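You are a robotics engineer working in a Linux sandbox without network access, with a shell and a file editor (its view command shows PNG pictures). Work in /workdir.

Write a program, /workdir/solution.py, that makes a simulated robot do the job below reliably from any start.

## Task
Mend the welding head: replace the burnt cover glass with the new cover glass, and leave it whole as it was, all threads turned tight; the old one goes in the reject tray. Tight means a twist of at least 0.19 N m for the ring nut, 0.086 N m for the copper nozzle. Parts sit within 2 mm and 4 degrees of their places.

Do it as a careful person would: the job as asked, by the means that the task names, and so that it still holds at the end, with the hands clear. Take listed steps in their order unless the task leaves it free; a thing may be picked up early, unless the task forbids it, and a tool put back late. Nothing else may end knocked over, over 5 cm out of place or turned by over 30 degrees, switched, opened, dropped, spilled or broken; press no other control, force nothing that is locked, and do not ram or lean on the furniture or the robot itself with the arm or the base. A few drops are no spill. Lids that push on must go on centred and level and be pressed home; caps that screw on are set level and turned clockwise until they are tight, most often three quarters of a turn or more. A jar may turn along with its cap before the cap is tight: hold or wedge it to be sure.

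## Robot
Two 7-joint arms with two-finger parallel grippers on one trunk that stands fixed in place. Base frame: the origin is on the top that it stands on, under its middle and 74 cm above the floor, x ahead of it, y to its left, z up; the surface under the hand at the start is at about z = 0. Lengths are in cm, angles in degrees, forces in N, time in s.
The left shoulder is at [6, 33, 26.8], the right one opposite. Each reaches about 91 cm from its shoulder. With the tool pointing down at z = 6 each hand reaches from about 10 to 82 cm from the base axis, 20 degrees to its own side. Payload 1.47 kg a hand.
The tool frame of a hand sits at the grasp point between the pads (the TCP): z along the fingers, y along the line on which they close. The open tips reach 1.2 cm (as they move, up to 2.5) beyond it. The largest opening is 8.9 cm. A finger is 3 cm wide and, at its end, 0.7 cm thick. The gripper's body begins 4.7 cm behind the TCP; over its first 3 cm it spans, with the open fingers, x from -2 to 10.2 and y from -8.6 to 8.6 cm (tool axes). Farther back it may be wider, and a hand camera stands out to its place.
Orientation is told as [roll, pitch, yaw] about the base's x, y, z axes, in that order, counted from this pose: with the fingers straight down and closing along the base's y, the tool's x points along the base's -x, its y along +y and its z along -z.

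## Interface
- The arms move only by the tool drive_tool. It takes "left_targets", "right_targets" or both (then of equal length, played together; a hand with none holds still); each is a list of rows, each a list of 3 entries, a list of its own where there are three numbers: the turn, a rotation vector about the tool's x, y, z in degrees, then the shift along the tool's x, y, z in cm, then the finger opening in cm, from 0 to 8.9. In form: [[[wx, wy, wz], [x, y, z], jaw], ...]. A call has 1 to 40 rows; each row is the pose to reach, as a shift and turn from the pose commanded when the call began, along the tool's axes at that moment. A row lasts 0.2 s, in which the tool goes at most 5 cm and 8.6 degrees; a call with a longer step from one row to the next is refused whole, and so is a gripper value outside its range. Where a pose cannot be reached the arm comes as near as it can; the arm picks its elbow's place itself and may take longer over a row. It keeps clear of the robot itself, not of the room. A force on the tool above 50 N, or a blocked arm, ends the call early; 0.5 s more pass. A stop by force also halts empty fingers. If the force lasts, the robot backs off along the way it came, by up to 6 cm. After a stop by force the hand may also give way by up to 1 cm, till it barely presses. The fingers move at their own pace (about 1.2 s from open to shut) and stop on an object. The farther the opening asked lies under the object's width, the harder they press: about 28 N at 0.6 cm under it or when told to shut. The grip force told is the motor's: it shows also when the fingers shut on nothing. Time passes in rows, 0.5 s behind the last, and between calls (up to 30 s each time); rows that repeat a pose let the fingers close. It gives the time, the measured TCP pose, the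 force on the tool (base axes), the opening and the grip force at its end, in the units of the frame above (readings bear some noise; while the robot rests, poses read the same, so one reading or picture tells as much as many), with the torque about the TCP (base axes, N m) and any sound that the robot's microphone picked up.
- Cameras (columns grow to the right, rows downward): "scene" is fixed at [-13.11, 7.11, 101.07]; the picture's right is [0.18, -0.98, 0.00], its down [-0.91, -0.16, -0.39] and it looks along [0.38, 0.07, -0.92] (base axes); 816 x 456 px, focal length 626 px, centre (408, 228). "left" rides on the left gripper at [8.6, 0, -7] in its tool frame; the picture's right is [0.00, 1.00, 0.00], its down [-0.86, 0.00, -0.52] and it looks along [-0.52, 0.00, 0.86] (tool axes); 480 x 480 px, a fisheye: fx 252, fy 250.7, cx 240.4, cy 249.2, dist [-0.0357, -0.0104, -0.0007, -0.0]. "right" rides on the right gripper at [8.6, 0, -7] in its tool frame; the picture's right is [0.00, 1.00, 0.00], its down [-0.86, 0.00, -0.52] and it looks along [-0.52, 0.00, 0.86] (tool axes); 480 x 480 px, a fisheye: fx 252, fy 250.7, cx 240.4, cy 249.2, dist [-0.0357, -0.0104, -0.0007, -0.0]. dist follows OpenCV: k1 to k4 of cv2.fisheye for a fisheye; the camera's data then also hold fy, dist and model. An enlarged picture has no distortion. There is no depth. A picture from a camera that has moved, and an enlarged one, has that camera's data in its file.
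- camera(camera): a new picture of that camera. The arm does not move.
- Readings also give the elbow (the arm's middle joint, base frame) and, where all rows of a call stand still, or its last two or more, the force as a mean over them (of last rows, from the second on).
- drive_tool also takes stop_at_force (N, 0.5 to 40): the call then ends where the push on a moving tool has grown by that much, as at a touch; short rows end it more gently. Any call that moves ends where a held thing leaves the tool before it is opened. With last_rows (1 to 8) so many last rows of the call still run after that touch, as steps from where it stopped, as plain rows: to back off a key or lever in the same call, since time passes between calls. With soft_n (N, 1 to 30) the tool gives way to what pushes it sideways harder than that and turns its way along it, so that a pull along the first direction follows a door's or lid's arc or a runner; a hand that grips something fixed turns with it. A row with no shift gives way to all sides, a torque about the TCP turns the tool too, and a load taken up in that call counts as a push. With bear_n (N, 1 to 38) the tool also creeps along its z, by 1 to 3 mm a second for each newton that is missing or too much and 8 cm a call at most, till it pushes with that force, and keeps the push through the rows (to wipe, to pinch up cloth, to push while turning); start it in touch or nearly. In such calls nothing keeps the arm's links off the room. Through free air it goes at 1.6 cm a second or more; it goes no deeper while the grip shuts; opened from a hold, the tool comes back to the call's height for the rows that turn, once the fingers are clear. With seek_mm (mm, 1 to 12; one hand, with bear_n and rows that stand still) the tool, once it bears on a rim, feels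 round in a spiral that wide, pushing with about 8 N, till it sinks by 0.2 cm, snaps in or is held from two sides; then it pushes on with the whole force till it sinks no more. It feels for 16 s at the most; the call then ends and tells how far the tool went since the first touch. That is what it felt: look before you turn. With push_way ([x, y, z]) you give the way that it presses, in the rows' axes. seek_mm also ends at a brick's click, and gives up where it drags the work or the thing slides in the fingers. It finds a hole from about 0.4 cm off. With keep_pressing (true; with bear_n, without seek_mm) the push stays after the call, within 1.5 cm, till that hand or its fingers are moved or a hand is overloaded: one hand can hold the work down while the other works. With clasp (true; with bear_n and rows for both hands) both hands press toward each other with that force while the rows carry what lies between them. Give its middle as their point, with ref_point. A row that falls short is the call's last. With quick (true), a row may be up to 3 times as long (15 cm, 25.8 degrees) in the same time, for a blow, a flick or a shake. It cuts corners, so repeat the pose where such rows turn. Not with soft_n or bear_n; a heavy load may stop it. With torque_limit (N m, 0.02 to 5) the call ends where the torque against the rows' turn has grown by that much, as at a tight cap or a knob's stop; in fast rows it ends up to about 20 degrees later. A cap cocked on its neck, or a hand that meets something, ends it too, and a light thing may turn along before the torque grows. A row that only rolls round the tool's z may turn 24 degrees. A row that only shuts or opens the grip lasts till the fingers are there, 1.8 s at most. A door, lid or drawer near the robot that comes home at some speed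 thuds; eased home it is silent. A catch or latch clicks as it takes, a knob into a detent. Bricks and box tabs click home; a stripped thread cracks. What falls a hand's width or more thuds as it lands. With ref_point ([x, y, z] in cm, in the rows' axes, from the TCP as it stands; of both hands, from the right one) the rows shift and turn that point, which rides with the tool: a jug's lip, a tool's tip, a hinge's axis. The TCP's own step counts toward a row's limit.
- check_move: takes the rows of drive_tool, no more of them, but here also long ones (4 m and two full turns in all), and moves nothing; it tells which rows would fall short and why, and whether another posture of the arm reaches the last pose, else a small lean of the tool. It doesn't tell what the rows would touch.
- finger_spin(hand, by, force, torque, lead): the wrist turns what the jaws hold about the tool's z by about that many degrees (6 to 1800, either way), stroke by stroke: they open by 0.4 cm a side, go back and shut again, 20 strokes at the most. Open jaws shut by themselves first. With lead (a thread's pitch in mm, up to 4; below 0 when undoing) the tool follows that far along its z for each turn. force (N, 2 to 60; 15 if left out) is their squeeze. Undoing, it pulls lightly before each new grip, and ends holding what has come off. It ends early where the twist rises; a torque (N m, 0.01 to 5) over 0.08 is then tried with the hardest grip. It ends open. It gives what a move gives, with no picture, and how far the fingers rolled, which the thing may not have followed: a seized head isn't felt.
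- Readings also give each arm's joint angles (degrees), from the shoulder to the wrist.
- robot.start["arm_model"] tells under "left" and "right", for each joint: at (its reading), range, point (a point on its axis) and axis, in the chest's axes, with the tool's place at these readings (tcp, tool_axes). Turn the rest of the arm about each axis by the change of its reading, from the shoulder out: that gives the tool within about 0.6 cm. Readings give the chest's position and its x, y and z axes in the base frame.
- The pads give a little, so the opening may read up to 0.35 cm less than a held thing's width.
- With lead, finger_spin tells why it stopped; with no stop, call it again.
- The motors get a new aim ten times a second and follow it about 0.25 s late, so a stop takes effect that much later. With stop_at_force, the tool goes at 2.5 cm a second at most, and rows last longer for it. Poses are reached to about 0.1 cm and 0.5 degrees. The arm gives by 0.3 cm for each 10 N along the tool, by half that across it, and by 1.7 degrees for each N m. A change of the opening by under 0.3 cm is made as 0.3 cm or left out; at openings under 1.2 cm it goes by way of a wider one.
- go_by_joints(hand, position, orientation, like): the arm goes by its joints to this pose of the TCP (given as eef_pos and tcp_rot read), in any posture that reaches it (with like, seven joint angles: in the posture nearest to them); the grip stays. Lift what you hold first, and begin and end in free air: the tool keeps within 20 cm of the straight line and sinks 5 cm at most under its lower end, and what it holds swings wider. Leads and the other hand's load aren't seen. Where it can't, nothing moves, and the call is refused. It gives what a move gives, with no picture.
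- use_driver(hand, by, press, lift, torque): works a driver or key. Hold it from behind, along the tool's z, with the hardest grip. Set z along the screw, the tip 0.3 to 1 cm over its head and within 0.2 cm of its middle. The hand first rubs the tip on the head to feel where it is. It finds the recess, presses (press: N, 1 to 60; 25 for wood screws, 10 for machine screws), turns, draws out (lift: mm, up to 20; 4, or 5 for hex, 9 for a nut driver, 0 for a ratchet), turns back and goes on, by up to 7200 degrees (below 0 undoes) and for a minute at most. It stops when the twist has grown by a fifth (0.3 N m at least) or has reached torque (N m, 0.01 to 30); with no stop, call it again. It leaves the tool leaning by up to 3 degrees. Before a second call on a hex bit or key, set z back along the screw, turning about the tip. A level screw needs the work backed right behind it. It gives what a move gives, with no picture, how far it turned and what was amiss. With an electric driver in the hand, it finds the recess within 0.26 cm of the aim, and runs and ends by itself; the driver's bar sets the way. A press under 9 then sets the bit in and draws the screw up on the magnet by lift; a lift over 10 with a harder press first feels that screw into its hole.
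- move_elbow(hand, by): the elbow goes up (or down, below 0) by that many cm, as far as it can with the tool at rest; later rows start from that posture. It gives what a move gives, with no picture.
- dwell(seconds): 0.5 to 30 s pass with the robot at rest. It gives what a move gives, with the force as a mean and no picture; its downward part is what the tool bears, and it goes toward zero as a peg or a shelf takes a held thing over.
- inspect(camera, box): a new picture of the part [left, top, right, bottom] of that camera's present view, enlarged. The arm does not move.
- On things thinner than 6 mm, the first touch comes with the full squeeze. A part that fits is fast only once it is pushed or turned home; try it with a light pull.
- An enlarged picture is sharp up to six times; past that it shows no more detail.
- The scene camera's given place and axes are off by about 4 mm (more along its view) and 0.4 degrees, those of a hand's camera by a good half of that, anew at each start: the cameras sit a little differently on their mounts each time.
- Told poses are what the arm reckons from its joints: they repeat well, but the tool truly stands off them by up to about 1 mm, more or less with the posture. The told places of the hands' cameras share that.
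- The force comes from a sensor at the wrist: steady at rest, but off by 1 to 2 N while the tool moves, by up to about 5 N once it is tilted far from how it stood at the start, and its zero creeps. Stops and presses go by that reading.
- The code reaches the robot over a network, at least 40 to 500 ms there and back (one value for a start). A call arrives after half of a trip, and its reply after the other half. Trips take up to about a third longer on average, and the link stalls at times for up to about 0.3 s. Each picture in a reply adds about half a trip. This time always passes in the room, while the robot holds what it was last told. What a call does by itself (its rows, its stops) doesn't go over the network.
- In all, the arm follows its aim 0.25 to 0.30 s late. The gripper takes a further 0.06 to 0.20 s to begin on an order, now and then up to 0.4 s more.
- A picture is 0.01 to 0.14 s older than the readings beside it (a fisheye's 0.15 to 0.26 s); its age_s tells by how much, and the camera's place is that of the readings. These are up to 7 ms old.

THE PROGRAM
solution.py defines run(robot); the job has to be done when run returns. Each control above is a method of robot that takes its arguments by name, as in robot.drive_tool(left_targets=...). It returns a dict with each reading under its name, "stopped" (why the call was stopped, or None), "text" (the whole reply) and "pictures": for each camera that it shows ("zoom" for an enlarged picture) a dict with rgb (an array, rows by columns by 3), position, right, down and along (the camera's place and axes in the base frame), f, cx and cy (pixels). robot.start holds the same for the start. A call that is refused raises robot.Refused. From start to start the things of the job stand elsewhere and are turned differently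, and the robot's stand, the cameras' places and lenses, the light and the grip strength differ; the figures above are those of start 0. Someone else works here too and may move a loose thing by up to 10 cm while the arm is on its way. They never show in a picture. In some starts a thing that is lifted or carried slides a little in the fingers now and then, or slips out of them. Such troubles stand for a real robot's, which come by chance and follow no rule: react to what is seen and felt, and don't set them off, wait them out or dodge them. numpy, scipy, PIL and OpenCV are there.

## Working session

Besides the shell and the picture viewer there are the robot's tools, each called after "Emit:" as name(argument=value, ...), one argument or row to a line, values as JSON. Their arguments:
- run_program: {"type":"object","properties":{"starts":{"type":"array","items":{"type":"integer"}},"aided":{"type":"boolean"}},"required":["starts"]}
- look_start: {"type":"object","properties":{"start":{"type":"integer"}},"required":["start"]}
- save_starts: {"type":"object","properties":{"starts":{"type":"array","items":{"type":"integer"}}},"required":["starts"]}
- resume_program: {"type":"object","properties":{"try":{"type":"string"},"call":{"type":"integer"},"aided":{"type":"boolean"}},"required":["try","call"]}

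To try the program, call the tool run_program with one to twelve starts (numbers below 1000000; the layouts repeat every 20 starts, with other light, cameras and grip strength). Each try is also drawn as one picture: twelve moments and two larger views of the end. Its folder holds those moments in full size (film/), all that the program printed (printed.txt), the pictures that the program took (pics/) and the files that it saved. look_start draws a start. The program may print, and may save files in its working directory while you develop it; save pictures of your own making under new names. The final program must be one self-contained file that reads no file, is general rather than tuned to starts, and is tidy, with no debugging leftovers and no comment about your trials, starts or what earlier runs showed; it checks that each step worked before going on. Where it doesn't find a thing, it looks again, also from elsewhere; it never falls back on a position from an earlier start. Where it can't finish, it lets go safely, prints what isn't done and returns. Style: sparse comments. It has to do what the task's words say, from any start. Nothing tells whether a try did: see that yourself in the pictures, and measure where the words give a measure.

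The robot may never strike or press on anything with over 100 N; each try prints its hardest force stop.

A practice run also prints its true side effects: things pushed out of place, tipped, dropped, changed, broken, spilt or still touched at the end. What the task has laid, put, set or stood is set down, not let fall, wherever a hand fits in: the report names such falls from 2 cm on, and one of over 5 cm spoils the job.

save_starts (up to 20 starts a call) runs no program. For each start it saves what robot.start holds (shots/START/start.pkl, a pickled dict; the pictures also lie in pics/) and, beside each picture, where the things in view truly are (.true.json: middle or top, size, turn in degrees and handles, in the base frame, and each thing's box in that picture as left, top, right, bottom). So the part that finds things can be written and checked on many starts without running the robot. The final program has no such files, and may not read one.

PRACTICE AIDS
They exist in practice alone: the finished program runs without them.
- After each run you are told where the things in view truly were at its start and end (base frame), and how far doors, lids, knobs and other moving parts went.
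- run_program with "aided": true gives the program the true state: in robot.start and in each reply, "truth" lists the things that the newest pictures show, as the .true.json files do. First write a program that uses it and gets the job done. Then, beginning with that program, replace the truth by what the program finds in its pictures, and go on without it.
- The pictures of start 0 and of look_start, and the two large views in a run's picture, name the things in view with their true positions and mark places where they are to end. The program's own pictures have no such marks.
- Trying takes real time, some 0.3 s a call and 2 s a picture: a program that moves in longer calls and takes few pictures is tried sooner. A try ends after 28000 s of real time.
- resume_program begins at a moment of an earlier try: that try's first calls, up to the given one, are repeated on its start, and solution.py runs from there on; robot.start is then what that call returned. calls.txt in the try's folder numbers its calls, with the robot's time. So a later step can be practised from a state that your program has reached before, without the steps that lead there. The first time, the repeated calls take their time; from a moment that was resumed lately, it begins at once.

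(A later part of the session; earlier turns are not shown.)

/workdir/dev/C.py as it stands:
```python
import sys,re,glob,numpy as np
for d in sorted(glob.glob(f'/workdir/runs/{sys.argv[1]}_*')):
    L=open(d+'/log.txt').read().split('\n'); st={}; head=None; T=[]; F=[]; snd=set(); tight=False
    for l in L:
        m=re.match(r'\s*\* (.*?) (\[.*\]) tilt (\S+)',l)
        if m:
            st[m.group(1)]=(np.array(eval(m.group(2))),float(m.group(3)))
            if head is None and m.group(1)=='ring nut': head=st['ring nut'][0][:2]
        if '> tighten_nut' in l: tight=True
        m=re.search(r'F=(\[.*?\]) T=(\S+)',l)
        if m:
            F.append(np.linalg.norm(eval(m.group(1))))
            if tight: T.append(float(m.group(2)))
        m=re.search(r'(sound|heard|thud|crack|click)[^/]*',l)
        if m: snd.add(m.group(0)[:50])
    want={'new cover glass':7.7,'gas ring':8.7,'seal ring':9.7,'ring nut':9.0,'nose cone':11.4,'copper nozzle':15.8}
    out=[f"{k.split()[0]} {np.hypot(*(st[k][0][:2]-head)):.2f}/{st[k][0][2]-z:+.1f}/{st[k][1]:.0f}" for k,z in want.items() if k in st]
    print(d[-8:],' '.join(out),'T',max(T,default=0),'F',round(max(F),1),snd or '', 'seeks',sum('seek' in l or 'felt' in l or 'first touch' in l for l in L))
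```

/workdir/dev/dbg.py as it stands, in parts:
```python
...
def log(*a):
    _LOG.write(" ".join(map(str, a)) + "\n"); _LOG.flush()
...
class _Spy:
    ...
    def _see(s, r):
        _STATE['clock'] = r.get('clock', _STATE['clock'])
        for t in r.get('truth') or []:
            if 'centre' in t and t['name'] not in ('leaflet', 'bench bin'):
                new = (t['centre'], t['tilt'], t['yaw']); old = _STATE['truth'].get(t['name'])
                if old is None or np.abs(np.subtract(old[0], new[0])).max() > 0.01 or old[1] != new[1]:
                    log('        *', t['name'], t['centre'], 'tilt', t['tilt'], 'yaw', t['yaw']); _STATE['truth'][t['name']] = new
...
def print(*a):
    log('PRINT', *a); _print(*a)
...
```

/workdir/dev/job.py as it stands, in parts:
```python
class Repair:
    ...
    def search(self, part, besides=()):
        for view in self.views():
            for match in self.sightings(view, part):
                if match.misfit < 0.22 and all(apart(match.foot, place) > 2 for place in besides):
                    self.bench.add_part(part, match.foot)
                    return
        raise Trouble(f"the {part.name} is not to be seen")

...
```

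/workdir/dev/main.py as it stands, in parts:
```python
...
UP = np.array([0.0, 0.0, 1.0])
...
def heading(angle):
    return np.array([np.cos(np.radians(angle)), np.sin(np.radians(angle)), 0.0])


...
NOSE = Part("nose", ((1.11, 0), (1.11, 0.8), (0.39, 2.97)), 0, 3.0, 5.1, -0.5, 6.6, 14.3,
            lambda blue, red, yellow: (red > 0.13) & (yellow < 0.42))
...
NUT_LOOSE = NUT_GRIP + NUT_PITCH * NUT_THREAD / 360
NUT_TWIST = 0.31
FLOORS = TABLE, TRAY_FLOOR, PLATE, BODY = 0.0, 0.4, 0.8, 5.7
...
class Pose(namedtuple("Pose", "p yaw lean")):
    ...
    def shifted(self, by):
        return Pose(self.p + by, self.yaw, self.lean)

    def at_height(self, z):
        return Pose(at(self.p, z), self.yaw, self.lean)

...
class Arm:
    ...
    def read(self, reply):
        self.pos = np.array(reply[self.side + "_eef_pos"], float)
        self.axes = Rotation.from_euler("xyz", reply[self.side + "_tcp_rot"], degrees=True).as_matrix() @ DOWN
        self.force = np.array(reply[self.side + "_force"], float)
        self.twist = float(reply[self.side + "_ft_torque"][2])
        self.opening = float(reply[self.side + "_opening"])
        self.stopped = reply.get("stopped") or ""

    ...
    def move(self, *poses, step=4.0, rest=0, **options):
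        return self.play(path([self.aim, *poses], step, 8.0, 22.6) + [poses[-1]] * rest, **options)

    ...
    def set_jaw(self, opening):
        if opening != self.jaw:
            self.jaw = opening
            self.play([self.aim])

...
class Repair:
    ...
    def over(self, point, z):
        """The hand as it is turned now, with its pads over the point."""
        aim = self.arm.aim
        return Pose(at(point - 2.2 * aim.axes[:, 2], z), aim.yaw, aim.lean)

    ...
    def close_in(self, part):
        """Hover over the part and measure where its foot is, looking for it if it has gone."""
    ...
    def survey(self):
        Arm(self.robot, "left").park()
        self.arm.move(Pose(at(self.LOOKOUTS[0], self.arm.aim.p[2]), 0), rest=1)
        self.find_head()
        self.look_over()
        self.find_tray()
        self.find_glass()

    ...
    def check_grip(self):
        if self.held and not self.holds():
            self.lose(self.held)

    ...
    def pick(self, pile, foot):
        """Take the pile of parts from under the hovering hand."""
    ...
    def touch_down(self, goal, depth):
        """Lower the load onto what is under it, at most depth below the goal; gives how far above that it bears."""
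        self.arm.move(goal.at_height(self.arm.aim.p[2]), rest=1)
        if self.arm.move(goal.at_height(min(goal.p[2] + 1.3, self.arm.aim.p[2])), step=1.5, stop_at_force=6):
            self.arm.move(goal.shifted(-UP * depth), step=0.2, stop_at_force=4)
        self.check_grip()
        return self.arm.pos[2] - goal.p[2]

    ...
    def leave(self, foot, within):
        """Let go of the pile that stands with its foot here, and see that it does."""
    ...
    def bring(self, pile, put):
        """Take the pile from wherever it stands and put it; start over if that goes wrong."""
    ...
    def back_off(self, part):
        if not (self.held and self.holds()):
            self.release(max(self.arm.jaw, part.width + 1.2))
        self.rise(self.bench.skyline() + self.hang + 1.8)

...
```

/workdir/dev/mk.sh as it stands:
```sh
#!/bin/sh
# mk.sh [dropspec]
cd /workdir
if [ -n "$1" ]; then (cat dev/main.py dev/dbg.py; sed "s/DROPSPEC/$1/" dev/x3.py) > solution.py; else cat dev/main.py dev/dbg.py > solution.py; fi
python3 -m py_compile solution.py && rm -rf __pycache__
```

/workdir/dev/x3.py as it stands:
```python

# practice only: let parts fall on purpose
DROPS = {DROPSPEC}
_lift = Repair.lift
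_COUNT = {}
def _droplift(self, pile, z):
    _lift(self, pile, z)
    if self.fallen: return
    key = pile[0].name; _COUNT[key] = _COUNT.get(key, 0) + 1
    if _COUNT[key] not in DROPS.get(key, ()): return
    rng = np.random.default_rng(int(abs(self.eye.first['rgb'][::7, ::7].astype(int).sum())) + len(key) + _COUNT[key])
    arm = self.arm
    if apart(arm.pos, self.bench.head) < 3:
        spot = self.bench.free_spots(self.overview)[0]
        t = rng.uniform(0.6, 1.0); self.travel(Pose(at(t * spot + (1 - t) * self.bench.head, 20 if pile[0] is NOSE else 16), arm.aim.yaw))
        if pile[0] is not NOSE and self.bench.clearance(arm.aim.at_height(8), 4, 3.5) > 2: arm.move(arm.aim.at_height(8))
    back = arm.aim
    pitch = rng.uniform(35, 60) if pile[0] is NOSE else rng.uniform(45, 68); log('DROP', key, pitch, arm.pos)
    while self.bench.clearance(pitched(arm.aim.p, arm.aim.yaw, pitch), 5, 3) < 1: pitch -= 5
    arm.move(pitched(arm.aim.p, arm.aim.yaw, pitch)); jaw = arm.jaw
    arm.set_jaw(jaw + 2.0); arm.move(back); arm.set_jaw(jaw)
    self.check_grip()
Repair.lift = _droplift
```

```bash
cd /workdir; awk '/> tighten_nut/{f=1} f' runs/033_start75/log.txt | grep "^    \[" | tail -22 | cut -c1-230; for f in runs/0[23]*/log.txt; do awk -v F=$f '/> tighten_nut/{f=1} f&&/ T=/{for(i=1;i<=NF;i++) if($i ~ /^T=/){v=substr($i,3)+0; if(v>m)m=v}} END{if(m>0.42)print F,m}' $f; done
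```

```text
    [198] t=268.7 n=7 p=[26.93, 10.04, 12.89] rpy=[-0.2, -0.2, 56.8] F=[-0.1, 0.1, -0.3] T=-0.01 o=5.76 g=0.1 
    [199] t=270.5 n=1 p=[26.98, 10.02, 12.92] rpy=[-0.2, -0.2, 56.6] F=[0.0, -0.3, 0.1] T=-0.01 o=5.11 g=27.8 
    [200] t=272.9 n=7 p=[26.95, 9.96, 12.88] rpy=[0.0, -0.1, -101.3] F=[-1.2, -3.2, 0.9] T=0.02 o=5.11 g=27.9 
    [201] t=274.0 n=1 p=[26.98, 9.99, 12.82] rpy=[0.1, 0.0, -101.1] F=[-0.1, 0.0, 0.3] T=0.0 o=5.76 g=0.1 
    [202] t=276.0 n=7 p=[27.01, 10.0, 12.88] rpy=[-0.1, -0.4, 56.7] F=[-0.3, 0.1, -0.2] T=0.0 o=5.76 g=0.0 
    [203] t=277.9 n=1 p=[26.98, 10.01, 12.87] rpy=[-0.1, -0.4, 56.5] F=[-0.1, -0.1, 0.2] T=0.0 o=5.11 g=27.3 
    [204] t=279.9 n=7 p=[26.95, 10.01, 12.77] rpy=[0.2, -0.3, -69.4] F=[-1.3, 0.7, 0.0] T=-0.26 o=5.11 g=27.2 stopped in row 7 (right hand): the torque grew by the amount asked; the commanded pose is now the measured one
    [205] t=281.0 n=1 p=[26.95, 10.01, 12.78] rpy=[0.2, -0.3, -68.9] F=[0.0, -0.3, -0.1] T=0.01 o=5.76 g=0.1 
    [206] t=282.8 n=6 p=[26.98, 9.98, 12.91] rpy=[0.0, 0.0, 43.8] F=[-0.1, -0.1, -0.2] T=0.0 o=5.76 g=0.0 
    [207] t=284.6 n=1 p=[26.98, 10.0, 12.9] rpy=[-0.2, 0.4, 43.5] F=[-0.1, 0.2, 0.3] T=-0.04 o=5.11 g=27.7 
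    [208] t=285.4 n=1 p=[26.98, 10.0, 12.9] rpy=[-0.2, 0.4, 41.5] F=[0.0, -0.5, -0.1] T=0.29 o=5.07 g=27.3 
    [209] t=286.2 n=1 p=[26.97, 9.98, 12.9] rpy=[0.0, -0.2, 38.5] F=[0.6, 0.0, 0.3] T=0.32 o=5.07 g=27.3 
    [210] t=287.0 n=1 p=[26.97, 9.98, 12.9] rpy=[0.0, -0.2, 35.4] F=[-0.1, -0.1, 0.0] T=0.32 o=5.07 g=26.8 
    [211] t=287.9 n=1 p=[26.97, 9.98, 12.9] rpy=[0.0, -0.2, 32.3] F=[-0.2, -0.1, 0.1] T=0.32 o=5.07 g=27.3 
    [212] t=288.7 n=1 p=[26.97, 9.98, 12.89] rpy=[0.0, -0.2, 29.9] F=[0.0, -0.6, 0.0] T=0.63 o=5.11 g=28.4 
    [213] t=289.9 n=1 p=[26.98, 9.98, 12.89] rpy=[0.0, -0.2, 28.8] F=[-0.4, 0.0, -0.5] T=0.0 o=5.79 g=0.0 
    [214] t=291.4 n=4 p=[27.0, 10.01, 12.88] rpy=[0.0, -0.1, -0.9] F=[0.0, -0.1, 0.0] T=0.0 o=5.79 g=0.0 
    [215] t=293.0 n=5 p=[26.95, 10.0, 21.6] rpy=[0.0, -0.1, -0.7] F=[-0.1, -0.2, 0.0] T=-0.01 o=5.79 g=0.2 
    [216] t=294.0 n=2 p=[27.01, 10.0, 21.99] rpy=[0.0, -0.1, -0.7] F=[-0.3, 0.2, 0.0] T=0.0 o=5.79 g=0.1 
    [218] t=295.2 n=2 p=[27.0, 9.99, 21.97] rpy=[0.0, -0.1, -0.7] F=[-0.2, 0.1, 0.0] T=0.0 o=5.79 g=0.0 
    [219] inspect 
    [220] t=297.3 n=5 p=[26.97, 9.96, 30.04] rpy=[0.0, -0.1, -0.7] F=[-0.3, -0.1, -0.3] T=0.0 o=5.79 g=0.1 
runs/033_start75/log.txt 0.63
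```

```bash
cd /workdir; sed -i "s/or old\[1\] != new\[1\]:/or old[1] != new[1] or (t['name'] == 'ring nut' and old[2] != new[2] and _STATE.get('fine')):/" dev/dbg.py; for s in 75 69 64 67 72 73 76 79; do echo == $s; awk '/> tighten_nut/{f=1} f' runs/033_start$s/log.txt | awk '/torque grew/{f=1} f' | grep -v "^>\|^<" | awk '/^    \[/{ if ($0 ~ /g=[12][0-9]/) {match($0,/rpy=\[[^]]*\]/); r=substr($0,RSTART,RLENGTH); sub(/.*, /,"",r); match($0,/T=[^ ]*/); printf "%s %s | ", r, substr($0,RSTART,RLENGTH)}} /ring nut/{printf "nut %s | ", $NF} END{print ""}'; done; grep -m12 -A12 "> undo_nut" runs/033_start75/log.txt | cut -c1-150 | tail -9
```

```text
== 75
-69.4] T=-0.26 | nut 144.0 | 43.5] T=-0.04 | 41.5] T=0.29 | 38.5] T=0.32 | 35.4] T=0.32 | 32.3] T=0.32 | 29.9] T=0.63 | nut tight. | 
== 69
-68.3] T=-0.22 | nut 145.0 | 44.2] T=0.02 | 41.7] T=0.31 | 38.8] T=0.37 | nut tight. | 
== 64
34.3] T=-0.17 | 34.8] T=0.01 | 32.4] T=0.25 | 29.2] T=0.27 | 26.4] T=0.32 | 23.5] T=0.35 | nut tight. | 
== 67
31.8] T=-0.12 | 54.2] T=0.0 | 51.6] T=0.16 | 48.7] T=0.13 | 45.8] T=0.18 | 42.8] T=0.2 | 39.7] T=0.26 | 37.0] T=0.29 | 33.9] T=0.34 | nut tight. | 
== 72
33.1] T=-0.26 | 56.3] T=0.01 | 53.9] T=0.31 | 50.8] T=0.32 | 47.9] T=0.35 | nut tight. | 
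== 73
31.0] T=-0.18 | 53.6] T=-0.01 | 51.2] T=0.31 | nut tight. | 
== 76
32.4] T=-0.23 | 55.6] T=-0.01 | 53.1] T=0.31 | nut tight. | 
== 79
37.2] T=-0.22 | 37.2] T=-0.02 | 34.7] T=0.26 | 31.9] T=0.27 | 29.0] T=0.33 | nut tight. | 
< find_stroke  = (-101.25, 0, 56.25)
    [42] t=35.8 n=2 p=[26.96, 9.99, 21.5] rpy=[-0.1, -0.1, -0.1] F=[0.0, -0.2, -0.1] T=0.01 o=5.79 g=0.0 
    [43] t=36.8 n=2 p=[26.98, 9.97, 17.51] rpy=[-0.1, -0.1, 0.0] F=[-0.2, -0.1, 0.4] T=0.01 o=5.79 g=0.0 
    [44] t=39.5 n=10 p=[26.91, 9.98, 12.83] rpy=[-0.2, -0.1, -0.1] F=[0.1, -0.3, 0.2] T=0.0 o=5.79 g=0.0 
    [45] t=41.1 n=5 p=[26.97, 10.02, 12.93] rpy=[-0.3, -0.1, -101.7] F=[-0.3, -0.2, -0.2] T=0.0 o=5.79 g=0.1 
    [46] t=43.0 n=1 p=[26.98, 10.03, 12.92] rpy=[-0.2, -0.1, -101.1] F=[0.0, -0.1, 0.3] T=0.0 o=5.07 g=27.1 
    [47] t=45.0 n=7 p=[26.94, 9.97, 12.99] rpy=[-0.2, -0.1, 56.3] F=[0.4, -0.4, 0.6] T=0.01 o=5.07 g=27.6 
        * ring nut [27.0, 10.0, 9.1] tilt 0 yaw 67.0
    [48] t=46.6 n=1 p=[26.94, 9.97, 12.98] rpy=[-0.1, -0.1, 56.3] F=[-0.3, -0.1, 0.0] T=0.0 o=5.76 g=0.1 
```

```bash
cd /workdir; sed -i 's/^NUT_TWIST = 0.31/NUT_TWIST = 0.29/' dev/main.py; dev/mk.sh
```

```text
(no output)
```

Emit:
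run_program(
  starts=[80,81,82,83,84,85,86,87,88,89,90,91],
  aided=true,
)

```text
start 80: the program ran to its end; ended at 299 s after 213 calls; force stops 0; side effects: none; picture: runs/034_start80/film.png
truly, at the start (base frame, cm): new cover glass middle [27.6, -2.0, 0.8], turned -42.0 degrees; nose cone middle [22.0, 20.0, 11.4], turned -90.0 degrees; spatter shield middle [22.0, 20.0, 13.9], turned -90.0 degrees; ring nut middle [22.0, 20.0, 9.0], turned -90.0 degrees; copper nozzle middle [22.0, 20.0, 15.8], turned -90.0 degrees; reject tray top [16.8, -1.2, 0.4], turned -73.0 degrees; leaflet middle [44.4, 20.9, 13.3], turned -82.0 degrees
truly, at the end (base frame, cm): new cover glass middle [22.0, 20.0, 7.7], turned -44.0 degrees; nose cone middle [21.9, 20.0, 11.4], turned -90.0 degrees; spatter shield middle [21.9, 20.0, 13.9], turned -90.0 degrees; ring nut middle [22.0, 20.0, 9.0], turned -118.0 degrees; copper nozzle middle [21.9, 20.0, 15.8], turned -90.0 degrees; burnt cover glass middle [16.8, -1.0, 1.2], turned -47.0 degrees; reject tray top [16.9, -1.1, 0.4], turned -73.0 degrees; leaflet middle [44.4, 20.9, 13.3], turned -82.0 degrees; reject tray middle [16.9, -1.1, 1.3], turned -73.0 degrees
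The cover glass is replaced and the ring nut is tight.
t 299.0 calls 213

start 81: the program ran to its end; ended at 322 s after 213 calls; force stops 0; side effects: none; picture: runs/034_start81/film.png
truly, at the start (base frame, cm): new cover glass middle [17.8, -18.8, 0.8], turned 64.0 degrees; nose cone middle [27.0, 10.0, 11.4], turned -90.0 degrees; spatter shield middle [27.0, 10.0, 13.9], turned -90.0 degrees; ring nut middle [27.0, 10.0, 9.0], turned -90.0 degrees; copper nozzle middle [27.0, 10.0, 15.8], turned -90.0 degrees; reject tray top [33.3, -10.6, 0.4], turned -154.0 degrees; leaflet middle [53.9, 11.2, 13.3], turned -97.0 degrees; reject tray middle [33.3, -10.6, 1.3], turned -154.0 degrees
truly, at the end (base frame, cm): new cover glass middle [27.0, 10.0, 7.7], turned 65.0 degrees; nose cone middle [27.0, 10.0, 11.4], turned -89.0 degrees; spatter shield middle [27.0, 10.0, 13.9], turned -89.0 degrees; ring nut middle [27.0, 10.0, 9.0], turned -116.0 degrees; copper nozzle middle [27.0, 10.0, 15.8], turned -89.0 degrees; burnt cover glass middle [33.2, -10.6, 1.2], turned -75.0 degrees; reject tray top [33.3, -10.6, 0.4], turned -154.0 degrees; leaflet middle [53.9, 11.2, 13.3], turned -97.0 degrees; reject tray middle [33.3, -10.6, 1.3], turned -154.0 degrees
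The cover glass is replaced and the ring nut is tight.
t 321.7 calls 213

start 82: the program ran to its end; ended at 309 s after 230 calls; force stops 0; side effects: none; picture: runs/034_start82/film.png
truly, at the start (base frame, cm): new cover glass middle [12.1, 0.9, 0.8], turned 85.0 degrees; nose cone middle [27.0, 25.0, 11.4], turned -90.0 degrees; spatter shield middle [27.0, 25.0, 13.9], turned -90.0 degrees; ring nut middle [27.0, 25.0, 9.0], turned -90.0 degrees; copper nozzle middle [27.0, 25.0, 15.8], turned -90.0 degrees; reject tray top [21.6, 7.5, 0.4], turned -84.0 degrees; leaflet middle [51.1, 30.2, 13.3], turned -71.0 degrees; reject tray middle [21.6, 7.5, 1.3], turned -84.0 degrees
truly, at the end (base frame, cm): new cover glass middle [27.0, 25.0, 7.7], turned -95.0 degrees; nose cone middle [27.0, 25.0, 11.4], turned -89.0 degrees; spatter shield middle [27.0, 25.0, 13.9], turned -89.0 degrees; ring nut middle [27.0, 25.0, 9.0], turned -133.0 degrees; copper nozzle middle [27.0, 25.0, 15.8], turned -89.0 degrees; burnt cover glass middle [21.7, 7.4, 1.2], turned -92.0 degrees; reject tray top [21.6, 7.5, 0.4], turned -84.0 degrees; leaflet middle [51.1, 30.2, 13.3], turned -71.0 degrees; reject tray middle [21.6, 7.5, 1.3], turned -84.0 degrees
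The cover glass is replaced and the ring nut is tight.
t 308.5 calls 230

start 83: the program ran to its end; ended at 380 s after 216 calls; force stops 0; side effects: none; picture: runs/034_start83/film.png
truly, at the start (base frame, cm): new cover glass middle [32.3, -8.3, 0.8], turned -50.0 degrees; nose cone middle [27.0, 10.0, 11.4], turned -90.0 degrees; spatter shield middle [27.0, 10.0, 13.9], turned -90.0 degrees; ring nut middle [27.0, 10.0, 9.0], turned -90.0 degrees; copper nozzle middle [27.0, 10.0, 15.8], turned -90.0 degrees; reject tray top [13.9, 3.6, 0.4], turned 126.0 degrees; leaflet middle [53.7, 14.1, 13.3], turned -103.0 degrees; reject tray middle [13.9, 3.6, 1.3], turned 126.0 degrees
truly, at the end (base frame, cm): new cover glass middle [27.0, 10.0, 7.7], turned -6.0 degrees; nose cone middle [27.0, 10.0, 11.4], turned -91.0 degrees; spatter shield middle [27.0, 10.0, 13.9], turned -91.0 degrees; ring nut middle [27.0, 10.0, 9.0], turned -118.0 degrees; copper nozzle middle [27.0, 10.0, 15.8], turned -91.0 degrees; burnt cover glass middle [14.0, 3.8, 1.2], turned 119.0 degrees; reject tray top [14.0, 3.6, 0.4], turned 126.0 degrees; reject tray middle [14.0, 3.6, 1.3], turned 126.0 degrees; leaflet middle [53.7, 14.1, 13.3], turned -103.0 degrees
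The cover glass is replaced and the ring nut is tight.
t 379.3 calls 216

start 84: the program ran to its end; ended at 333 s after 241 calls; force stops 0; side effects: none; picture: runs/034_start84/film.png
truly, at the start (base frame, cm): new cover glass middle [18.9, 13.5, 0.8], turned -150.0 degrees; nose cone middle [27.0, 25.0, 11.4], turned -90.0 degrees; spatter shield middle [27.0, 25.0, 13.9], turned -90.0 degrees; ring nut middle [27.0, 25.0, 9.0], turned -90.0 degrees; copper nozzle middle [27.0, 25.0, 15.8], turned -90.0 degrees; reject tray top [24.5, -0.7, 0.4], turned -75.0 degrees; leaflet middle [54.4, 28.8, 13.3], turned -94.0 degrees; reject tray middle [24.5, -0.7, 1.3], turned -75.0 degrees
truly, at the end (base frame, cm): new cover glass middle [27.0, 25.0, 7.7], turned -149.0 degrees; nose cone middle [27.0, 25.0, 11.4], turned -92.0 degrees; spatter shield middle [27.0, 25.0, 13.9], turned -92.0 degrees; ring nut middle [27.0, 25.0, 9.0], turned -119.0 degrees; copper nozzle middle [27.0, 25.0, 15.8], turned -92.0 degrees; burnt cover glass middle [24.3, -0.7, 1.2], turned -100.0 degrees; reject tray top [24.5, -0.7, 0.4], turned -75.0 degrees; leaflet middle [54.4, 28.8, 13.3], turned -94.0 degrees; reject tray middle [24.5, -0.7, 1.3], turned -75.0 degrees
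Trying again: the nose slipped out of the fingers
Trying again: the nose slipped out of the fingers
The cover glass is replaced and the ring nut is tight.
t 332.6 calls 241

start 85: the program ran to its end; ended at 351 s after 216 calls; force stops 0; side effects: none; picture: runs/034_start85/film.png
truly, at the start (base frame, cm): new cover glass middle [24.7, -6.4, 0.8], turned 96.0 degrees; nose cone middle [27.0, 10.0, 11.4], turned -90.0 degrees; spatter shield middle [27.0, 10.0, 13.9], turned -90.0 degrees; ring nut middle [27.0, 10.0, 9.0], turned -90.0 degrees; copper nozzle middle [27.0, 10.0, 15.8], turned -90.0 degrees; reject tray top [26.4, -18.7, 0.4], turned -56.0 degrees; leaflet middle [52.1, 14.1, 13.3], turned -74.0 degrees; reject tray middle [26.4, -18.7, 1.3], turned -56.0 degrees
truly, at the end (base frame, cm): new cover glass middle [27.0, 10.0, 7.7], turned 138.0 degrees; nose cone middle [27.0, 10.1, 11.4], turned -91.0 degrees; spatter shield middle [27.0, 10.1, 13.9], turned -91.0 degrees; ring nut middle [27.0, 10.0, 9.0], turned -119.0 degrees; copper nozzle middle [27.0, 10.1, 15.8], turned -91.0 degrees; burnt cover glass middle [26.5, -18.6, 1.2], turned -91.0 degrees; reject tray top [26.4, -18.6, 0.4], turned -56.0 degrees; leaflet middle [52.1, 14.1, 13.3], turned -74.0 degrees; reject tray middle [26.4, -18.6, 1.3], turned -56.0 degrees
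The cover glass is replaced and the ring nut is tight.
t 350.4 calls 216

start 86: the program ran to its end; ended at 364 s after 216 calls; force stops 0; side effects: none; picture: runs/034_start86/film.png
truly, at the start (base frame, cm): new cover glass middle [32.1, -13.7, 0.8], turned -53.0 degrees; nose cone middle [27.0, 10.0, 11.4], turned -90.0 degrees; spatter shield middle [27.0, 10.0, 13.9], turned -90.0 degrees; ring nut middle [27.0, 10.0, 9.0], turned -90.0 degrees; copper nozzle middle [27.0, 10.0, 15.8], turned -90.0 degrees; reject tray top [17.9, -12.1, 0.4], turned -80.0 degrees; leaflet middle [51.9, 5.0, 13.3], turned -100.0 degrees; reject tray middle [17.9, -12.1, 1.3], turned -80.0 degrees
truly, at the end (base frame, cm): new cover glass middle [27.0, 10.0, 7.7], turned -45.0 degrees; nose cone middle [27.1, 10.0, 11.4], turned -91.0 degrees; spatter shield middle [27.1, 10.0, 13.9], turned -91.0 degrees; ring nut middle [27.0, 10.0, 9.0], turned -118.0 degrees; copper nozzle middle [27.1, 10.0, 15.8], turned -91.0 degrees; burnt cover glass middle [18.0, -12.2, 1.2], turned -90.0 degrees; reject tray top [17.9, -12.1, 0.4], turned -80.0 degrees; leaflet middle [51.9, 5.0, 13.3], turned -100.0 degrees; reject tray middle [17.9, -12.1, 1.3], turned -80.0 degrees
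The cover glass is replaced and the ring nut is tight.
t 363.8 calls 216

start 87: the program ran to its end; ended at 310 s after 221 calls; force stops 0; side effects: none; picture: runs/034_start87/film.png
truly, at the start (base frame, cm): new cover glass middle [39.8, 0.4, 0.8], turned 147.0 degrees; nose cone middle [32.0, 20.0, 11.4], turned -90.0 degrees; spatter shield middle [32.0, 20.0, 13.9], turned -90.0 degrees; ring nut middle [32.0, 20.0, 9.0], turned -90.0 degrees; copper nozzle middle [32.0, 20.0, 15.8], turned -90.0 degrees; reject tray top [40.9, -13.4, 0.4], turned -86.0 degrees; leaflet middle [62.2, 27.5, 13.3], turned -87.0 degrees; reject tray middle [40.9, -13.4, 1.3], turned -86.0 degrees
truly, at the end (base frame, cm): new cover glass middle [32.0, 20.0, 7.7], turned 150.0 degrees; nose cone middle [32.0, 20.0, 11.4], turned -107.0 degrees; spatter shield middle [32.0, 20.0, 13.9], turned -107.0 degrees; ring nut middle [32.0, 20.0, 9.0], turned -131.0 degrees; copper nozzle middle [32.0, 20.0, 15.8], turned -107.0 degrees; burnt cover glass middle [40.9, -13.4, 1.2], turned -91.0 degrees; reject tray top [40.9, -13.4, 0.4], turned -86.0 degrees; leaflet middle [62.2, 27.5, 13.3], turned -87.0 degrees
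The cover glass is replaced and the ring nut is tight.
t 310.0 calls 221

start 88: the program ran to its end; ended at 283 s after 213 calls; force stops 0; side effects: none; picture: runs/034_start88/film.png
truly, at the start (base frame, cm): new cover glass middle [19.5, 7.0, 0.8], turned 64.0 degrees; nose cone middle [27.0, 25.0, 11.4], turned -90.0 degrees; spatter shield middle [27.0, 25.0, 13.9], turned -90.0 degrees; ring nut middle [27.0, 25.0, 9.0], turned -90.0 degrees; copper nozzle middle [27.0, 25.0, 15.8], turned -90.0 degrees; reject tray top [30.7, 2.8, 0.4], turned -36.0 degrees; leaflet middle [52.9, 18.0, 13.3], turned -99.0 degrees; reject tray middle [30.7, 2.8, 1.3], turned -36.0 degrees; bench bin middle [58.0, 67.0, 4.3], turned -90.0 degrees
truly, at the end (base frame, cm): new cover glass middle [27.0, 25.0, 7.7], turned 95.0 degrees; nose cone middle [27.0, 25.0, 11.4], turned -90.0 degrees; spatter shield middle [27.0, 25.0, 13.9], turned -90.0 degrees; ring nut middle [27.0, 25.0, 9.0], turned -119.0 degrees; copper nozzle middle [27.0, 25.0, 15.8], turned -90.0 degrees; burnt cover glass middle [30.8, 2.6, 1.2], turned -88.0 degrees; reject tray top [30.8, 2.8, 0.4], turned -36.0 degrees; leaflet middle [52.9, 18.0, 13.3], turned -99.0 degrees; reject tray middle [30.8, 2.8, 1.3], turned -36.0 degrees
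The cover glass is replaced and the ring nut is tight.
t 282.5 calls 213

start 89: the program ran to its end; ended at 329 s after 217 calls; force stops 0; side effects: none; picture: runs/034_start89/film.png
truly, at the start (base frame, cm): new cover glass middle [33.5, -9.4, 0.8], turned 35.0 degrees; nose cone middle [27.0, 10.0, 11.4], turned -90.0 degrees; spatter shield middle [27.0, 10.0, 13.9], turned -90.0 degrees; ring nut middle [27.0, 10.0, 9.0], turned -90.0 degrees; copper nozzle middle [27.0, 10.0, 15.8], turned -90.0 degrees; reject tray top [17.1, -13.3, 0.4], turned -123.0 degrees; leaflet middle [53.3, -2.3, 13.3], turned -86.0 degrees
truly, at the end (base frame, cm): new cover glass middle [27.0, 10.0, 7.7], turned 35.0 degrees; nose cone middle [27.0, 10.0, 11.4], turned -91.0 degrees; spatter shield middle [27.0, 10.0, 13.9], turned -91.0 degrees; ring nut middle [27.0, 10.0, 9.0], turned -115.0 degrees; copper nozzle middle [27.0, 10.0, 15.8], turned -91.0 degrees; burnt cover glass middle [17.3, -13.3, 1.2], turned -90.0 degrees; reject tray top [17.1, -13.3, 0.4], turned -123.0 degrees; leaflet middle [53.3, -2.3, 13.3], turned -86.0 degrees; reject tray middle [17.1, -13.3, 1.3], turned -123.0 degrees
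The cover glass is replaced and the ring nut is tight.
t 329.0 calls 217

start 90: the program ran to its end; ended at 295 s after 285 calls; force stops 0; side effects: none; picture: runs/034_start90/film.png
truly, at the start (base frame, cm): new cover glass middle [29.9, -11.0, 0.8], turned -23.0 degrees; nose cone middle [22.0, 10.0, 11.4], turned -90.0 degrees; spatter shield middle [22.0, 10.0, 13.9], turned -90.0 degrees; ring nut middle [22.0, 10.0, 9.0], turned -90.0 degrees; copper nozzle middle [22.0, 10.0, 15.8], turned -90.0 degrees; reject tray top [13.7, -17.8, 0.4], turned -72.0 degrees; leaflet middle [48.5, 17.2, 13.3], turned -103.0 degrees
truly, at the end (base frame, cm): new cover glass middle [22.0, 10.0, 7.7], turned -21.0 degrees; nose cone middle [22.1, 10.0, 11.4], turned -90.0 degrees; spatter shield middle [22.1, 10.0, 13.9], turned -90.0 degrees; ring nut middle [22.0, 10.0, 9.0], turned -119.0 degrees; copper nozzle middle [22.1, 10.0, 15.8], turned -90.0 degrees; burnt cover glass middle [13.6, -17.8, 1.2], turned -90.0 degrees; reject tray top [13.7, -17.8, 0.4], turned -72.0 degrees; leaflet middle [48.5, 17.2, 13.3], turned -103.0 degrees; reject tray middle [13.7, -17.8, 1.3], turned -72.0 degrees
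The cover glass is replaced and the ring nut is tight.
t 295.0 calls 285

start 91: the program ran to its end; ended at 339 s after 214 calls; force stops 0; side effects: none; picture: runs/034_start91/film.png
truly, at the start (base frame, cm): new cover glass middle [29.4, -2.0, 0.8], turned 177.0 degrees; nose cone middle [27.0, 10.0, 11.4], turned -90.0 degrees; spatter shield middle [27.0, 10.0, 13.9], turned -90.0 degrees; ring nut middle [27.0, 10.0, 9.0], turned -90.0 degrees; copper nozzle middle [27.0, 10.0, 15.8], turned -90.0 degrees; reject tray top [17.9, -12.7, 0.4], turned 73.0 degrees; leaflet middle [51.3, 10.5, 13.3], turned -102.0 degrees; reject tray middle [17.9, -12.7, 1.3], turned 73.0 degrees
truly, at the end (base frame, cm): new cover glass middle [27.0, 10.0, 7.7], turned -136.0 degrees; nose cone middle [27.0, 10.0, 11.4], turned -91.0 degrees; spatter shield middle [27.0, 10.0, 13.9], turned -91.0 degrees; ring nut middle [27.0, 10.0, 9.0], turned -116.0 degrees; copper nozzle middle [27.0, 10.0, 15.8], turned -91.0 degrees; burnt cover glass middle [18.0, -12.5, 1.2], turned -90.0 degrees; reject tray top [17.9, -12.7, 0.4], turned 73.0 degrees; leaflet middle [51.3, 10.5, 13.3], turned -102.0 degrees; reject tray middle [17.9, -12.7, 1.3], turned 73.0 degrees
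The cover glass is replaced and the ring nut is tight.
t 339.1 calls 214
```

```bash
cd /workdir; python3 dev/C.py 034
```

```text
_start80 new 0.00/+0.0/0 gas 0.10/+0.0/0 seal 0.10/+0.0/0 ring 0.00/+0.0/0 nose 0.10/+0.0/0 copper 0.10/+0.0/0 T 0.33 F 3.2  seeks 0
_start81 new 0.00/+0.0/0 gas 0.00/+0.0/0 seal 0.10/+0.0/0 ring 0.00/+0.0/0 nose 0.00/+0.0/0 copper 0.00/+0.0/0 T 0.3 F 2.8  seeks 0
_start82 new 0.00/+0.0/0 gas 0.00/+0.0/0 seal 0.10/+0.0/0 ring 0.00/+0.0/0 nose 0.00/+0.0/0 copper 0.00/+0.0/0 T 0.34 F 7.1  seeks 2
_start83 new 0.00/+0.0/0 gas 0.10/+0.0/0 seal 0.10/+0.0/0 ring 0.00/+0.0/0 nose 0.00/+0.0/0 copper 0.00/+0.0/0 T 0.35 F 3.7  seeks 0
_start84 new 0.00/+0.0/0 gas 0.10/+0.0/0 seal 0.10/+0.0/0 ring 0.00/+0.0/0 nose 0.00/+0.0/0 copper 0.00/+0.0/0 T 0.31 F 4.5  seeks 0
_start85 new 0.00/+0.0/0 gas 0.14/+0.0/0 seal 0.14/+0.0/0 ring 0.00/+0.0/0 nose 0.10/+0.0/0 copper 0.10/+0.0/0 T 0.36 F 3.6  seeks 1
_start86 new 0.00/+0.0/0 gas 0.10/+0.0/0 seal 0.10/+0.0/0 ring 0.00/+0.0/0 nose 0.10/+0.0/0 copper 0.10/+0.0/0 T 0.33 F 9.1  seeks 1
_start87 new 0.00/+0.0/0 gas 0.10/+0.0/0 seal 0.10/+0.0/0 ring 0.00/+0.0/0 nose 0.00/+0.0/0 copper 0.00/+0.0/0 T 0.29 F 3.5  seeks 1
_start88 new 0.00/+0.0/0 gas 0.00/+0.0/0 seal 0.10/+0.0/0 ring 0.00/+0.0/0 nose 0.00/+0.0/0 copper 0.00/+0.0/0 T 0.32 F 3.1  seeks 0
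_start89 new 0.00/+0.0/0 gas 0.10/+0.0/0 seal 0.10/+0.0/0 ring 0.00/+0.0/0 nose 0.00/+0.0/0 copper 0.00/+0.0/0 T 0.31 F 4.0  seeks 0
_start90 new 0.00/+0.0/0 gas 0.10/+0.0/0 seal 0.10/+0.0/0 ring 0.00/+0.0/0 nose 0.10/+0.0/0 copper 0.10/+0.0/0 T 0.34 F 5.1  seeks 0
_start91 new 0.00/+0.0/0 gas 0.00/+0.0/0 seal 0.10/+0.0/0 ring 0.00/+0.0/0 nose 0.00/+0.0/0 copper 0.00/+0.0/0 T 0.31 F 3.2  seeks 1
```

```bash
cd /workdir; python3 - <<'E'
L=open(f'/workdir/runs/034_start84/log.txt').read().split('\n')
for i in [k for k,l in enumerate(L) if 'PRINT Trying' in l]:
    print('\n'.join(l[:260] for l in L[i-14:i+1] if 'spatter' not in l and 'cone' not in l)); print()
E
grep -H "< in_hand" runs/02[0-4]*/log.txt runs/03[34]*/log.txt | python3 -c "
import sys,re
for l in sys.stdin:
    v=[float(x) for x in re.search(r'\[(.*)\]',l).group(1).split()]
    if max(map(abs,v))>0.25: print(l.strip())
"
```

```text
    [159] t=210.9 n=5 p=[33.01, 12.02, 14.16] rpy=[-0.1, -0.2, 15.0] F=[0.1, -0.4, 0.0] T=0.0 o=6.24 g=0.0 
    [160] inspect 
      standing nose [33.   12.02  6.6 ]
< close_in  = [33.   12.02  6.6 ]
> pick ((nose), [33.   12.02  6.6 ])
    [161] t=212.8 n=3 p=[32.99, 11.99, 9.51] rpy=[-0.1, -0.2, 15.0] F=[0.2, -0.1, 0.2] T=0.01 o=6.24 g=0.0 
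    [162] t=214.9 n=7 p=[32.92, 12.06, 6.03] rpy=[-0.1, -0.1, 15.1] F=[0.4, -0.2, 0.2] T=0.01 o=6.24 g=0.0 
    [163] t=216.9 n=1 p=[32.97, 12.07, 6.16] rpy=[-0.1, -0.2, 15.0] F=[0.0, 0.0, 2.8] T=0.0 o=5.2 g=27.7 
    [164] t=218.5 n=5 p=[33.01, 11.93, 14.07] rpy=[-0.1, -0.1, 15.0] F=[-0.2, -0.6, 0.2] T=0.0 o=4.49 g=0.0 stopped in row 5 (right hand): the held thing left the tool; the commanded pose is now the measured one
        * ring nut [32.8, 12.5, 2.3] tilt 0 yaw -123.0
        * copper nozzle [32.8, 12.5, 8.1] tilt 0 yaw -90.0
> lose ((nose))
PRINT Trying again: the nose slipped out of the fingers

< stand_up  = [32.84 12.51  6.6 ]
> hover ([32.84 12.51  6.6 ], 6.10, 14.20, ())
    [175] t=228.9 n=7 p=[32.87, 12.49, 14.22] rpy=[-0.2, -0.1, 0.0] F=[-0.1, -0.1, 0.2] T=0.01 o=6.27 g=0.0 
< close_in  = [32.84 12.51  6.6 ]
> pick ((nose), [32.84 12.51  6.6 ])
    [176] t=230.0 n=2 p=[32.82, 12.61, 9.63] rpy=[-0.2, 0.0, -0.1] F=[0.0, -0.1, 0.2] T=0.02 o=6.27 g=0.0 
    [177] t=232.2 n=7 p=[32.81, 12.54, 6.04] rpy=[-0.2, 0.0, 0.0] F=[0.0, -0.2, 0.2] T=0.0 o=6.27 g=0.0 
    [178] t=234.2 n=1 p=[32.81, 12.53, 6.06] rpy=[-0.2, -0.1, 0.0] F=[-0.2, -0.5, 0.7] T=0.01 o=5.12 g=27.1 
    [179] t=236.0 n=5 p=[32.83, 12.49, 14.2] rpy=[-0.2, 0.1, 0.0] F=[0.0, -0.4, 0.0] T=0.0 o=4.49 g=0.0 stopped in row 5 (right hand): the held thing left the tool; the commanded pose is now the measured one
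        * ring nut [32.7, 12.6, 2.3] tilt 0 yaw -126.0
        * copper nozzle [32.8, 12.6, 8.1] tilt 0 yaw -92.0
> lose ((nose))
PRINT Trying again: the nose slipped out of the fingers
Traceback (most recent call last):
  File "<string>", line 4, in <module>
    v=[float(x) for x in re.search(r'\[(.*)\]',l).group(1).split()]
       ~~~~~^^^
ValueError: could not convert string to float: '-0.04],'
```

```bash
cd /workdir; grep -H "< in_hand" runs/02[0-9]*/log.txt runs/03[0-4]*/log.txt | python3 -c "
import sys,re
n=0
for l in sys.stdin:
    v=[float(x) for x in re.findall(r'-?\d+\.\d*',l.split('=')[1])][:3]; n+=1
    if max(map(abs,v))>0.25: print(l.strip()[:120])
print(n)
"; echo; grep -H "held thing left" runs/0*/log.txt | cut -c1-175
```

```text
runs/020_start25/log.txt:< in_hand  = ([ 0.01  0.07 -0.26], [ 0.22 -0.24  0.  ])
runs/020_start32/log.txt:< in_hand  = ([ 0.08 -0.03 -0.31], [0.47 1.45 0.  ])
runs/033_start73/log.txt:< in_hand  = [ 0.11  0.   -0.29]
runs/033_start78/log.txt:< in_hand  = [ 0.14  0.   -0.29]
runs/034_start87/log.txt:< in_hand  = [ 0.11  0.03 -0.27]
187

runs/023_start30/log.txt:    [91] t=110.2 n=4 p=[21.89, 9.78, 16.89] rpy=[0.2, 0.0, 0.0] F=[-0.1, -0.1, -0.4] T=0.0 o=2.36 g=0.1 stopped in row 4 (right hand): the held thing 
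runs/024_start53/log.txt:    [145] t=180.6 n=4 p=[26.99, -13.96, 9.02] rpy=[-0.1, -0.2, 0.1] F=[0.1, 0.0, -0.2] T=0.01 o=2.01 g=0.1 stopped in row 4 (right hand): the held thi
runs/024_start54/log.txt:    [134] t=187.6 n=23 p=[12.2, 6.91, 15.95] rpy=[-0.1, 0.2, -114.3] F=[-0.3, 0.2, 0.2] T=-0.01 o=2.48 g=0.1 heard: thud / stopped in row 18 (right ha
runs/024_start54/log.txt:    [179] t=260.6 n=2 p=[15.04, -14.16, 8.81] rpy=[1.1, 0.6, -90.3] F=[-1.0, -2.8, 10.2] T=0.0 o=4.12 g=8.1 stops so far: 1, the hardest at 50 N / sto
runs/028_start14/log.txt:    [275] t=429.6 n=3 p=[12.06, 19.82, 15.03] rpy=[0.0, 0.0, 14.9] F=[0.1, -0.4, -0.4] T=0.0 o=2.24 g=0.0 stopped in row 3 (right hand): the held thin
runs/030_start14/log.txt:    [118] t=158.6 n=5 p=[16.45, -10.28, 14.18] rpy=[0.2, 0.0, -0.1] F=[-0.1, 0.2, -0.1] T=-0.01 o=4.44 g=0.1 stopped in row 5 (right hand): the held t
runs/033_start77/log.txt:    [166] t=219.9 n=5 p=[30.84, -0.02, 14.16] rpy=[-0.5, -0.1, 0.0] F=[-0.2, 0.0, -0.2] T=0.0 o=4.49 g=0.0 stopped in row 5 (right hand): the held thi
runs/034_start84/log.txt:    [164] t=218.5 n=5 p=[33.01, 11.93, 14.07] rpy=[-0.1, -0.1, 15.0] F=[-0.2, -0.6, 0.2] T=0.0 o=4.49 g=0.0 stopped in row 5 (right hand): the held th
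runs/034_start84/log.txt:    [179] t=236.0 n=5 p=[32.83, 12.49, 14.2] rpy=[-0.2, 0.1, 0.0] F=[0.0, -0.4, 0.0] T=0.0 o=4.49 g=0.0 stopped in row 5 (right hand): the held thing 
```

```bash
cd /workdir; cat > dev/x6.py <<'E'

# practice only: how secure is the grip on the nose
def _grips(self):
    self.survey(); self.bring((NOSE,), self.lay_aside)
    res = []
    for i in range(12):
        deeper = DEEPER
        self.arm.set_jaw(NOSE.width + 1.2)
        foot = self.close_in(NOSE)
        try:
            self.pick((NOSE,), foot - UP * deeper)
            self.arm.move(self.arm.aim.shifted((3, 0, 0)), self.arm.aim, rest=2); self.check_grip()
            res.append(round(self.arm.pos[2] - _STATE['truth']['ring nut'][0][2], 1))
            self.touch_down(self.over(foot, foot[2] + NOSE.grip - deeper), 1.2); self.leave(foot, 2)
        except Mishap as m:
            res.append('X'); self.back_off(NOSE)
    print(*res)
Repair.run = _grips
E
(cat dev/main.py dev/dbg.py; sed 's/DEEPER/0.0/' dev/x6.py) > solution.py
```

```text
(no output)
```

Emit:
run_program(
  starts=[84,77,80,81],
  aided=true,
)

```text
start 84: the program ran to its end; ended at 382 s after 277 calls; force stops 0; side effects: none; picture: runs/035_start84/film.png
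truly, at the start (base frame, cm): new cover glass middle [18.9, 13.5, 0.8], turned -150.0 degrees; nose cone middle [27.0, 25.0, 11.4], turned -90.0 degrees; spatter shield middle [27.0, 25.0, 13.9], turned -90.0 degrees; ring nut middle [27.0, 25.0, 9.0], turned -90.0 degrees; copper nozzle middle [27.0, 25.0, 15.8], turned -90.0 degrees; reject tray top [24.5, -0.7, 0.4], turned -75.0 degrees; leaflet middle [54.4, 28.8, 13.3], turned -94.0 degrees; reject tray middle [24.5, -0.7, 1.3], turned -75.0 degrees
truly, at the end (base frame, cm): new cover glass middle [18.9, 13.5, 0.8], turned -150.0 degrees; gas ring middle [27.0, 24.9, 8.7], turned -91.0 degrees; seal ring middle [27.0, 24.9, 9.7], turned -90.0 degrees; nose cone middle [33.0, 11.5, 3.8], turned -88.0 degrees; spatter shield middle [33.0, 11.5, 6.3], turned -88.0 degrees; ring nut middle [33.1, 11.6, 2.3], turned -124.0 degrees; copper nozzle middle [33.0, 11.5, 8.1], turned -87.0 degrees; burnt cover glass middle [27.0, 25.0, 7.7], turned -90.0 degrees; reject tray top [24.5, -0.7, 0.4], turned -75.0 degrees; reject tray middle [24.5, -0.7, 1.3], turned -75.0 degrees; leaflet middle [54.4, 28.8, 13.3], turned -94.0 degrees
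3.8 3.9 3.9 3.8 3.9 3.9 3.9 3.8 3.9 3.9 3.7 3.9
t 381.2 calls 277

start 77: the program ran to its end; ended at 363 s after 277 calls; force stops 0; side effects: none; picture: runs/035_start77/film.png
truly, at the start (base frame, cm): new cover glass middle [18.1, 5.2, 0.8], turned -49.0 degrees; nose cone middle [22.0, 20.0, 11.4], turned -90.0 degrees; spatter shield middle [22.0, 20.0, 13.9], turned -90.0 degrees; ring nut middle [22.0, 20.0, 9.0], turned -90.0 degrees; copper nozzle middle [22.0, 20.0, 15.8], turned -90.0 degrees; reject tray top [24.4, -9.4, 0.4], turned 125.0 degrees; leaflet middle [44.4, 29.9, 13.3], turned -81.0 degrees; bench bin middle [53.0, 62.0, 4.3], turned -90.0 degrees; reject tray middle [24.4, -9.4, 1.3], turned 125.0 degrees
truly, at the end (base frame, cm): new cover glass middle [18.1, 5.2, 0.8], turned -49.0 degrees; gas ring middle [22.0, 20.0, 8.7], turned -90.0 degrees; seal ring middle [22.0, 20.0, 9.7], turned -90.0 degrees; nose cone middle [31.4, 0.3, 3.8], turned -90.0 degrees; spatter shield middle [31.4, 0.3, 6.3], turned -90.0 degrees; ring nut middle [31.4, 0.3, 2.3], turned -124.0 degrees; copper nozzle middle [31.4, 0.3, 8.1], turned -90.0 degrees; burnt cover glass middle [22.0, 20.0, 7.7], turned -90.0 degrees; reject tray top [24.4, -9.4, 0.4], turned 125.0 degrees; reject tray middle [24.4, -9.4, 1.3], turned 125.0 degrees; leaflet middle [44.4, 29.9, 13.3], turned -81.0 degrees
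3.8 3.9 3.8 3.9 3.8 3.9 3.8 3.9 3.9 4.0 3.9 3.9
t 362.4 calls 277

start 80: the program ran to its end; ended at 377 s after 275 calls; force stops 0; side effects: none; picture: runs/035_start80/film.png
truly, at the start (base frame, cm): new cover glass middle [27.6, -2.0, 0.8], turned -42.0 degrees; nose cone middle [22.0, 20.0, 11.4], turned -90.0 degrees; spatter shield middle [22.0, 20.0, 13.9], turned -90.0 degrees; ring nut middle [22.0, 20.0, 9.0], turned -90.0 degrees; copper nozzle middle [22.0, 20.0, 15.8], turned -90.0 degrees; reject tray top [16.8, -1.2, 0.4], turned -73.0 degrees; leaflet middle [44.4, 20.9, 13.3], turned -82.0 degrees
truly, at the end (base frame, cm): new cover glass middle [27.6, -2.0, 0.8], turned -42.0 degrees; gas ring middle [22.0, 20.0, 8.7], turned -90.0 degrees; seal ring middle [22.0, 19.9, 9.7], turned -91.0 degrees; nose cone middle [21.5, -13.9, 3.8], turned -91.0 degrees; spatter shield middle [21.5, -13.9, 6.3], turned -91.0 degrees; ring nut middle [21.4, -13.9, 2.3], turned -124.0 degrees; copper nozzle middle [21.5, -13.9, 8.1], turned -91.0 degrees; burnt cover glass middle [22.0, 20.0, 7.7], turned -90.0 degrees; reject tray top [16.8, -1.2, 0.4], turned -73.0 degrees; reject tray middle [16.8, -1.2, 1.3], turned -73.0 degrees; leaflet middle [44.4, 20.9, 13.3], turned -82.0 degrees
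3.9 3.8 3.9 3.8 3.8 3.9 3.8 3.8 3.8 3.8 3.9 3.8
t 376.9 calls 275

start 81: the program ran to its end; ended at 404 s after 279 calls; force stops 0; side effects: none; picture: runs/035_start81/film.png
truly, at the start (base frame, cm): new cover glass middle [17.8, -18.8, 0.8], turned 64.0 degrees; nose cone middle [27.0, 10.0, 11.4], turned -90.0 degrees; spatter shield middle [27.0, 10.0, 13.9], turned -90.0 degrees; ring nut middle [27.0, 10.0, 9.0], turned -90.0 degrees; copper nozzle middle [27.0, 10.0, 15.8], turned -90.0 degrees; reject tray top [33.3, -10.6, 0.4], turned -154.0 degrees; leaflet middle [53.9, 11.2, 13.3], turned -97.0 degrees; reject tray middle [33.3, -10.6, 1.3], turned -154.0 degrees
truly, at the end (base frame, cm): new cover glass middle [17.8, -18.8, 0.8], turned 64.0 degrees; gas ring middle [27.0, 10.0, 8.7], turned -90.0 degrees; seal ring middle [27.0, 10.0, 9.7], turned -90.0 degrees; spatter shield middle [23.3, -3.4, 6.3], turned -91.0 degrees; ring nut middle [23.3, -3.5, 2.3], turned -124.0 degrees; copper nozzle middle [23.3, -3.4, 8.1], turned -91.0 degrees; burnt cover glass middle [27.0, 10.0, 7.7], turned -90.0 degrees; reject tray top [33.3, -10.6, 0.4], turned -154.0 degrees; reject tray middle [33.3, -10.6, 1.3], turned -154.0 degrees; leaflet middle [53.9, 11.2, 13.3], turned -97.0 degrees
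3.8 3.8 3.8 3.9 3.8 3.9 3.8 3.8 3.8 3.8 3.9 3.9
t 403.9 calls 279
```

```bash
cd /workdir; cat > dev/x7.py <<'E'

# practice only: let parts fall on purpose just after lifting
DROPS = {DROPSPEC}
_lift = Repair.lift
_COUNT = {}
def _droplift(self, pile, z):
    key = pile[0].name
    if self.fallen: return _lift(self, pile, z)
    _COUNT[key] = _COUNT.get(key, 0) + 1
    if _COUNT[key] not in DROPS.get(key, ()): return _lift(self, pile, z)
    rng = np.random.default_rng(int(abs(self.eye.first['rgb'][::7, ::7].astype(int).sum())) + len(key) + _COUNT[key])
    arm = self.arm
    _lift(self, pile, z if pile[0] is NOSE else min(z, arm.aim.p[2] + rng.uniform(3.5, 5)))
    off = heading(rng.uniform(0, 360)) * rng.uniform(0, OFFSET)
    arm.move(arm.aim.shifted(off)); jaw = arm.jaw
    log('DROP', key, off, arm.pos)
    arm.set_jaw(jaw + 1.2); arm.move(arm.aim.at_height(z + 1), rest=1); arm.set_jaw(jaw)
    self.check_grip()
Repair.lift = _droplift
E
cat > dev/mk7.sh <<'E'
#!/bin/sh
cd /workdir
(cat dev/main.py dev/dbg.py; sed "s/DROPSPEC/$1/; s/OFFSET/$2/" dev/x7.py) > solution.py
python3 -m py_compile solution.py && rm -rf __pycache__
E
chmod +x dev/mk7.sh; dev/mk7.sh "'nose': (1,), 'gas ring': (1,), 'burnt glass': (1,)" 1.2
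```

```text
(no output)
```

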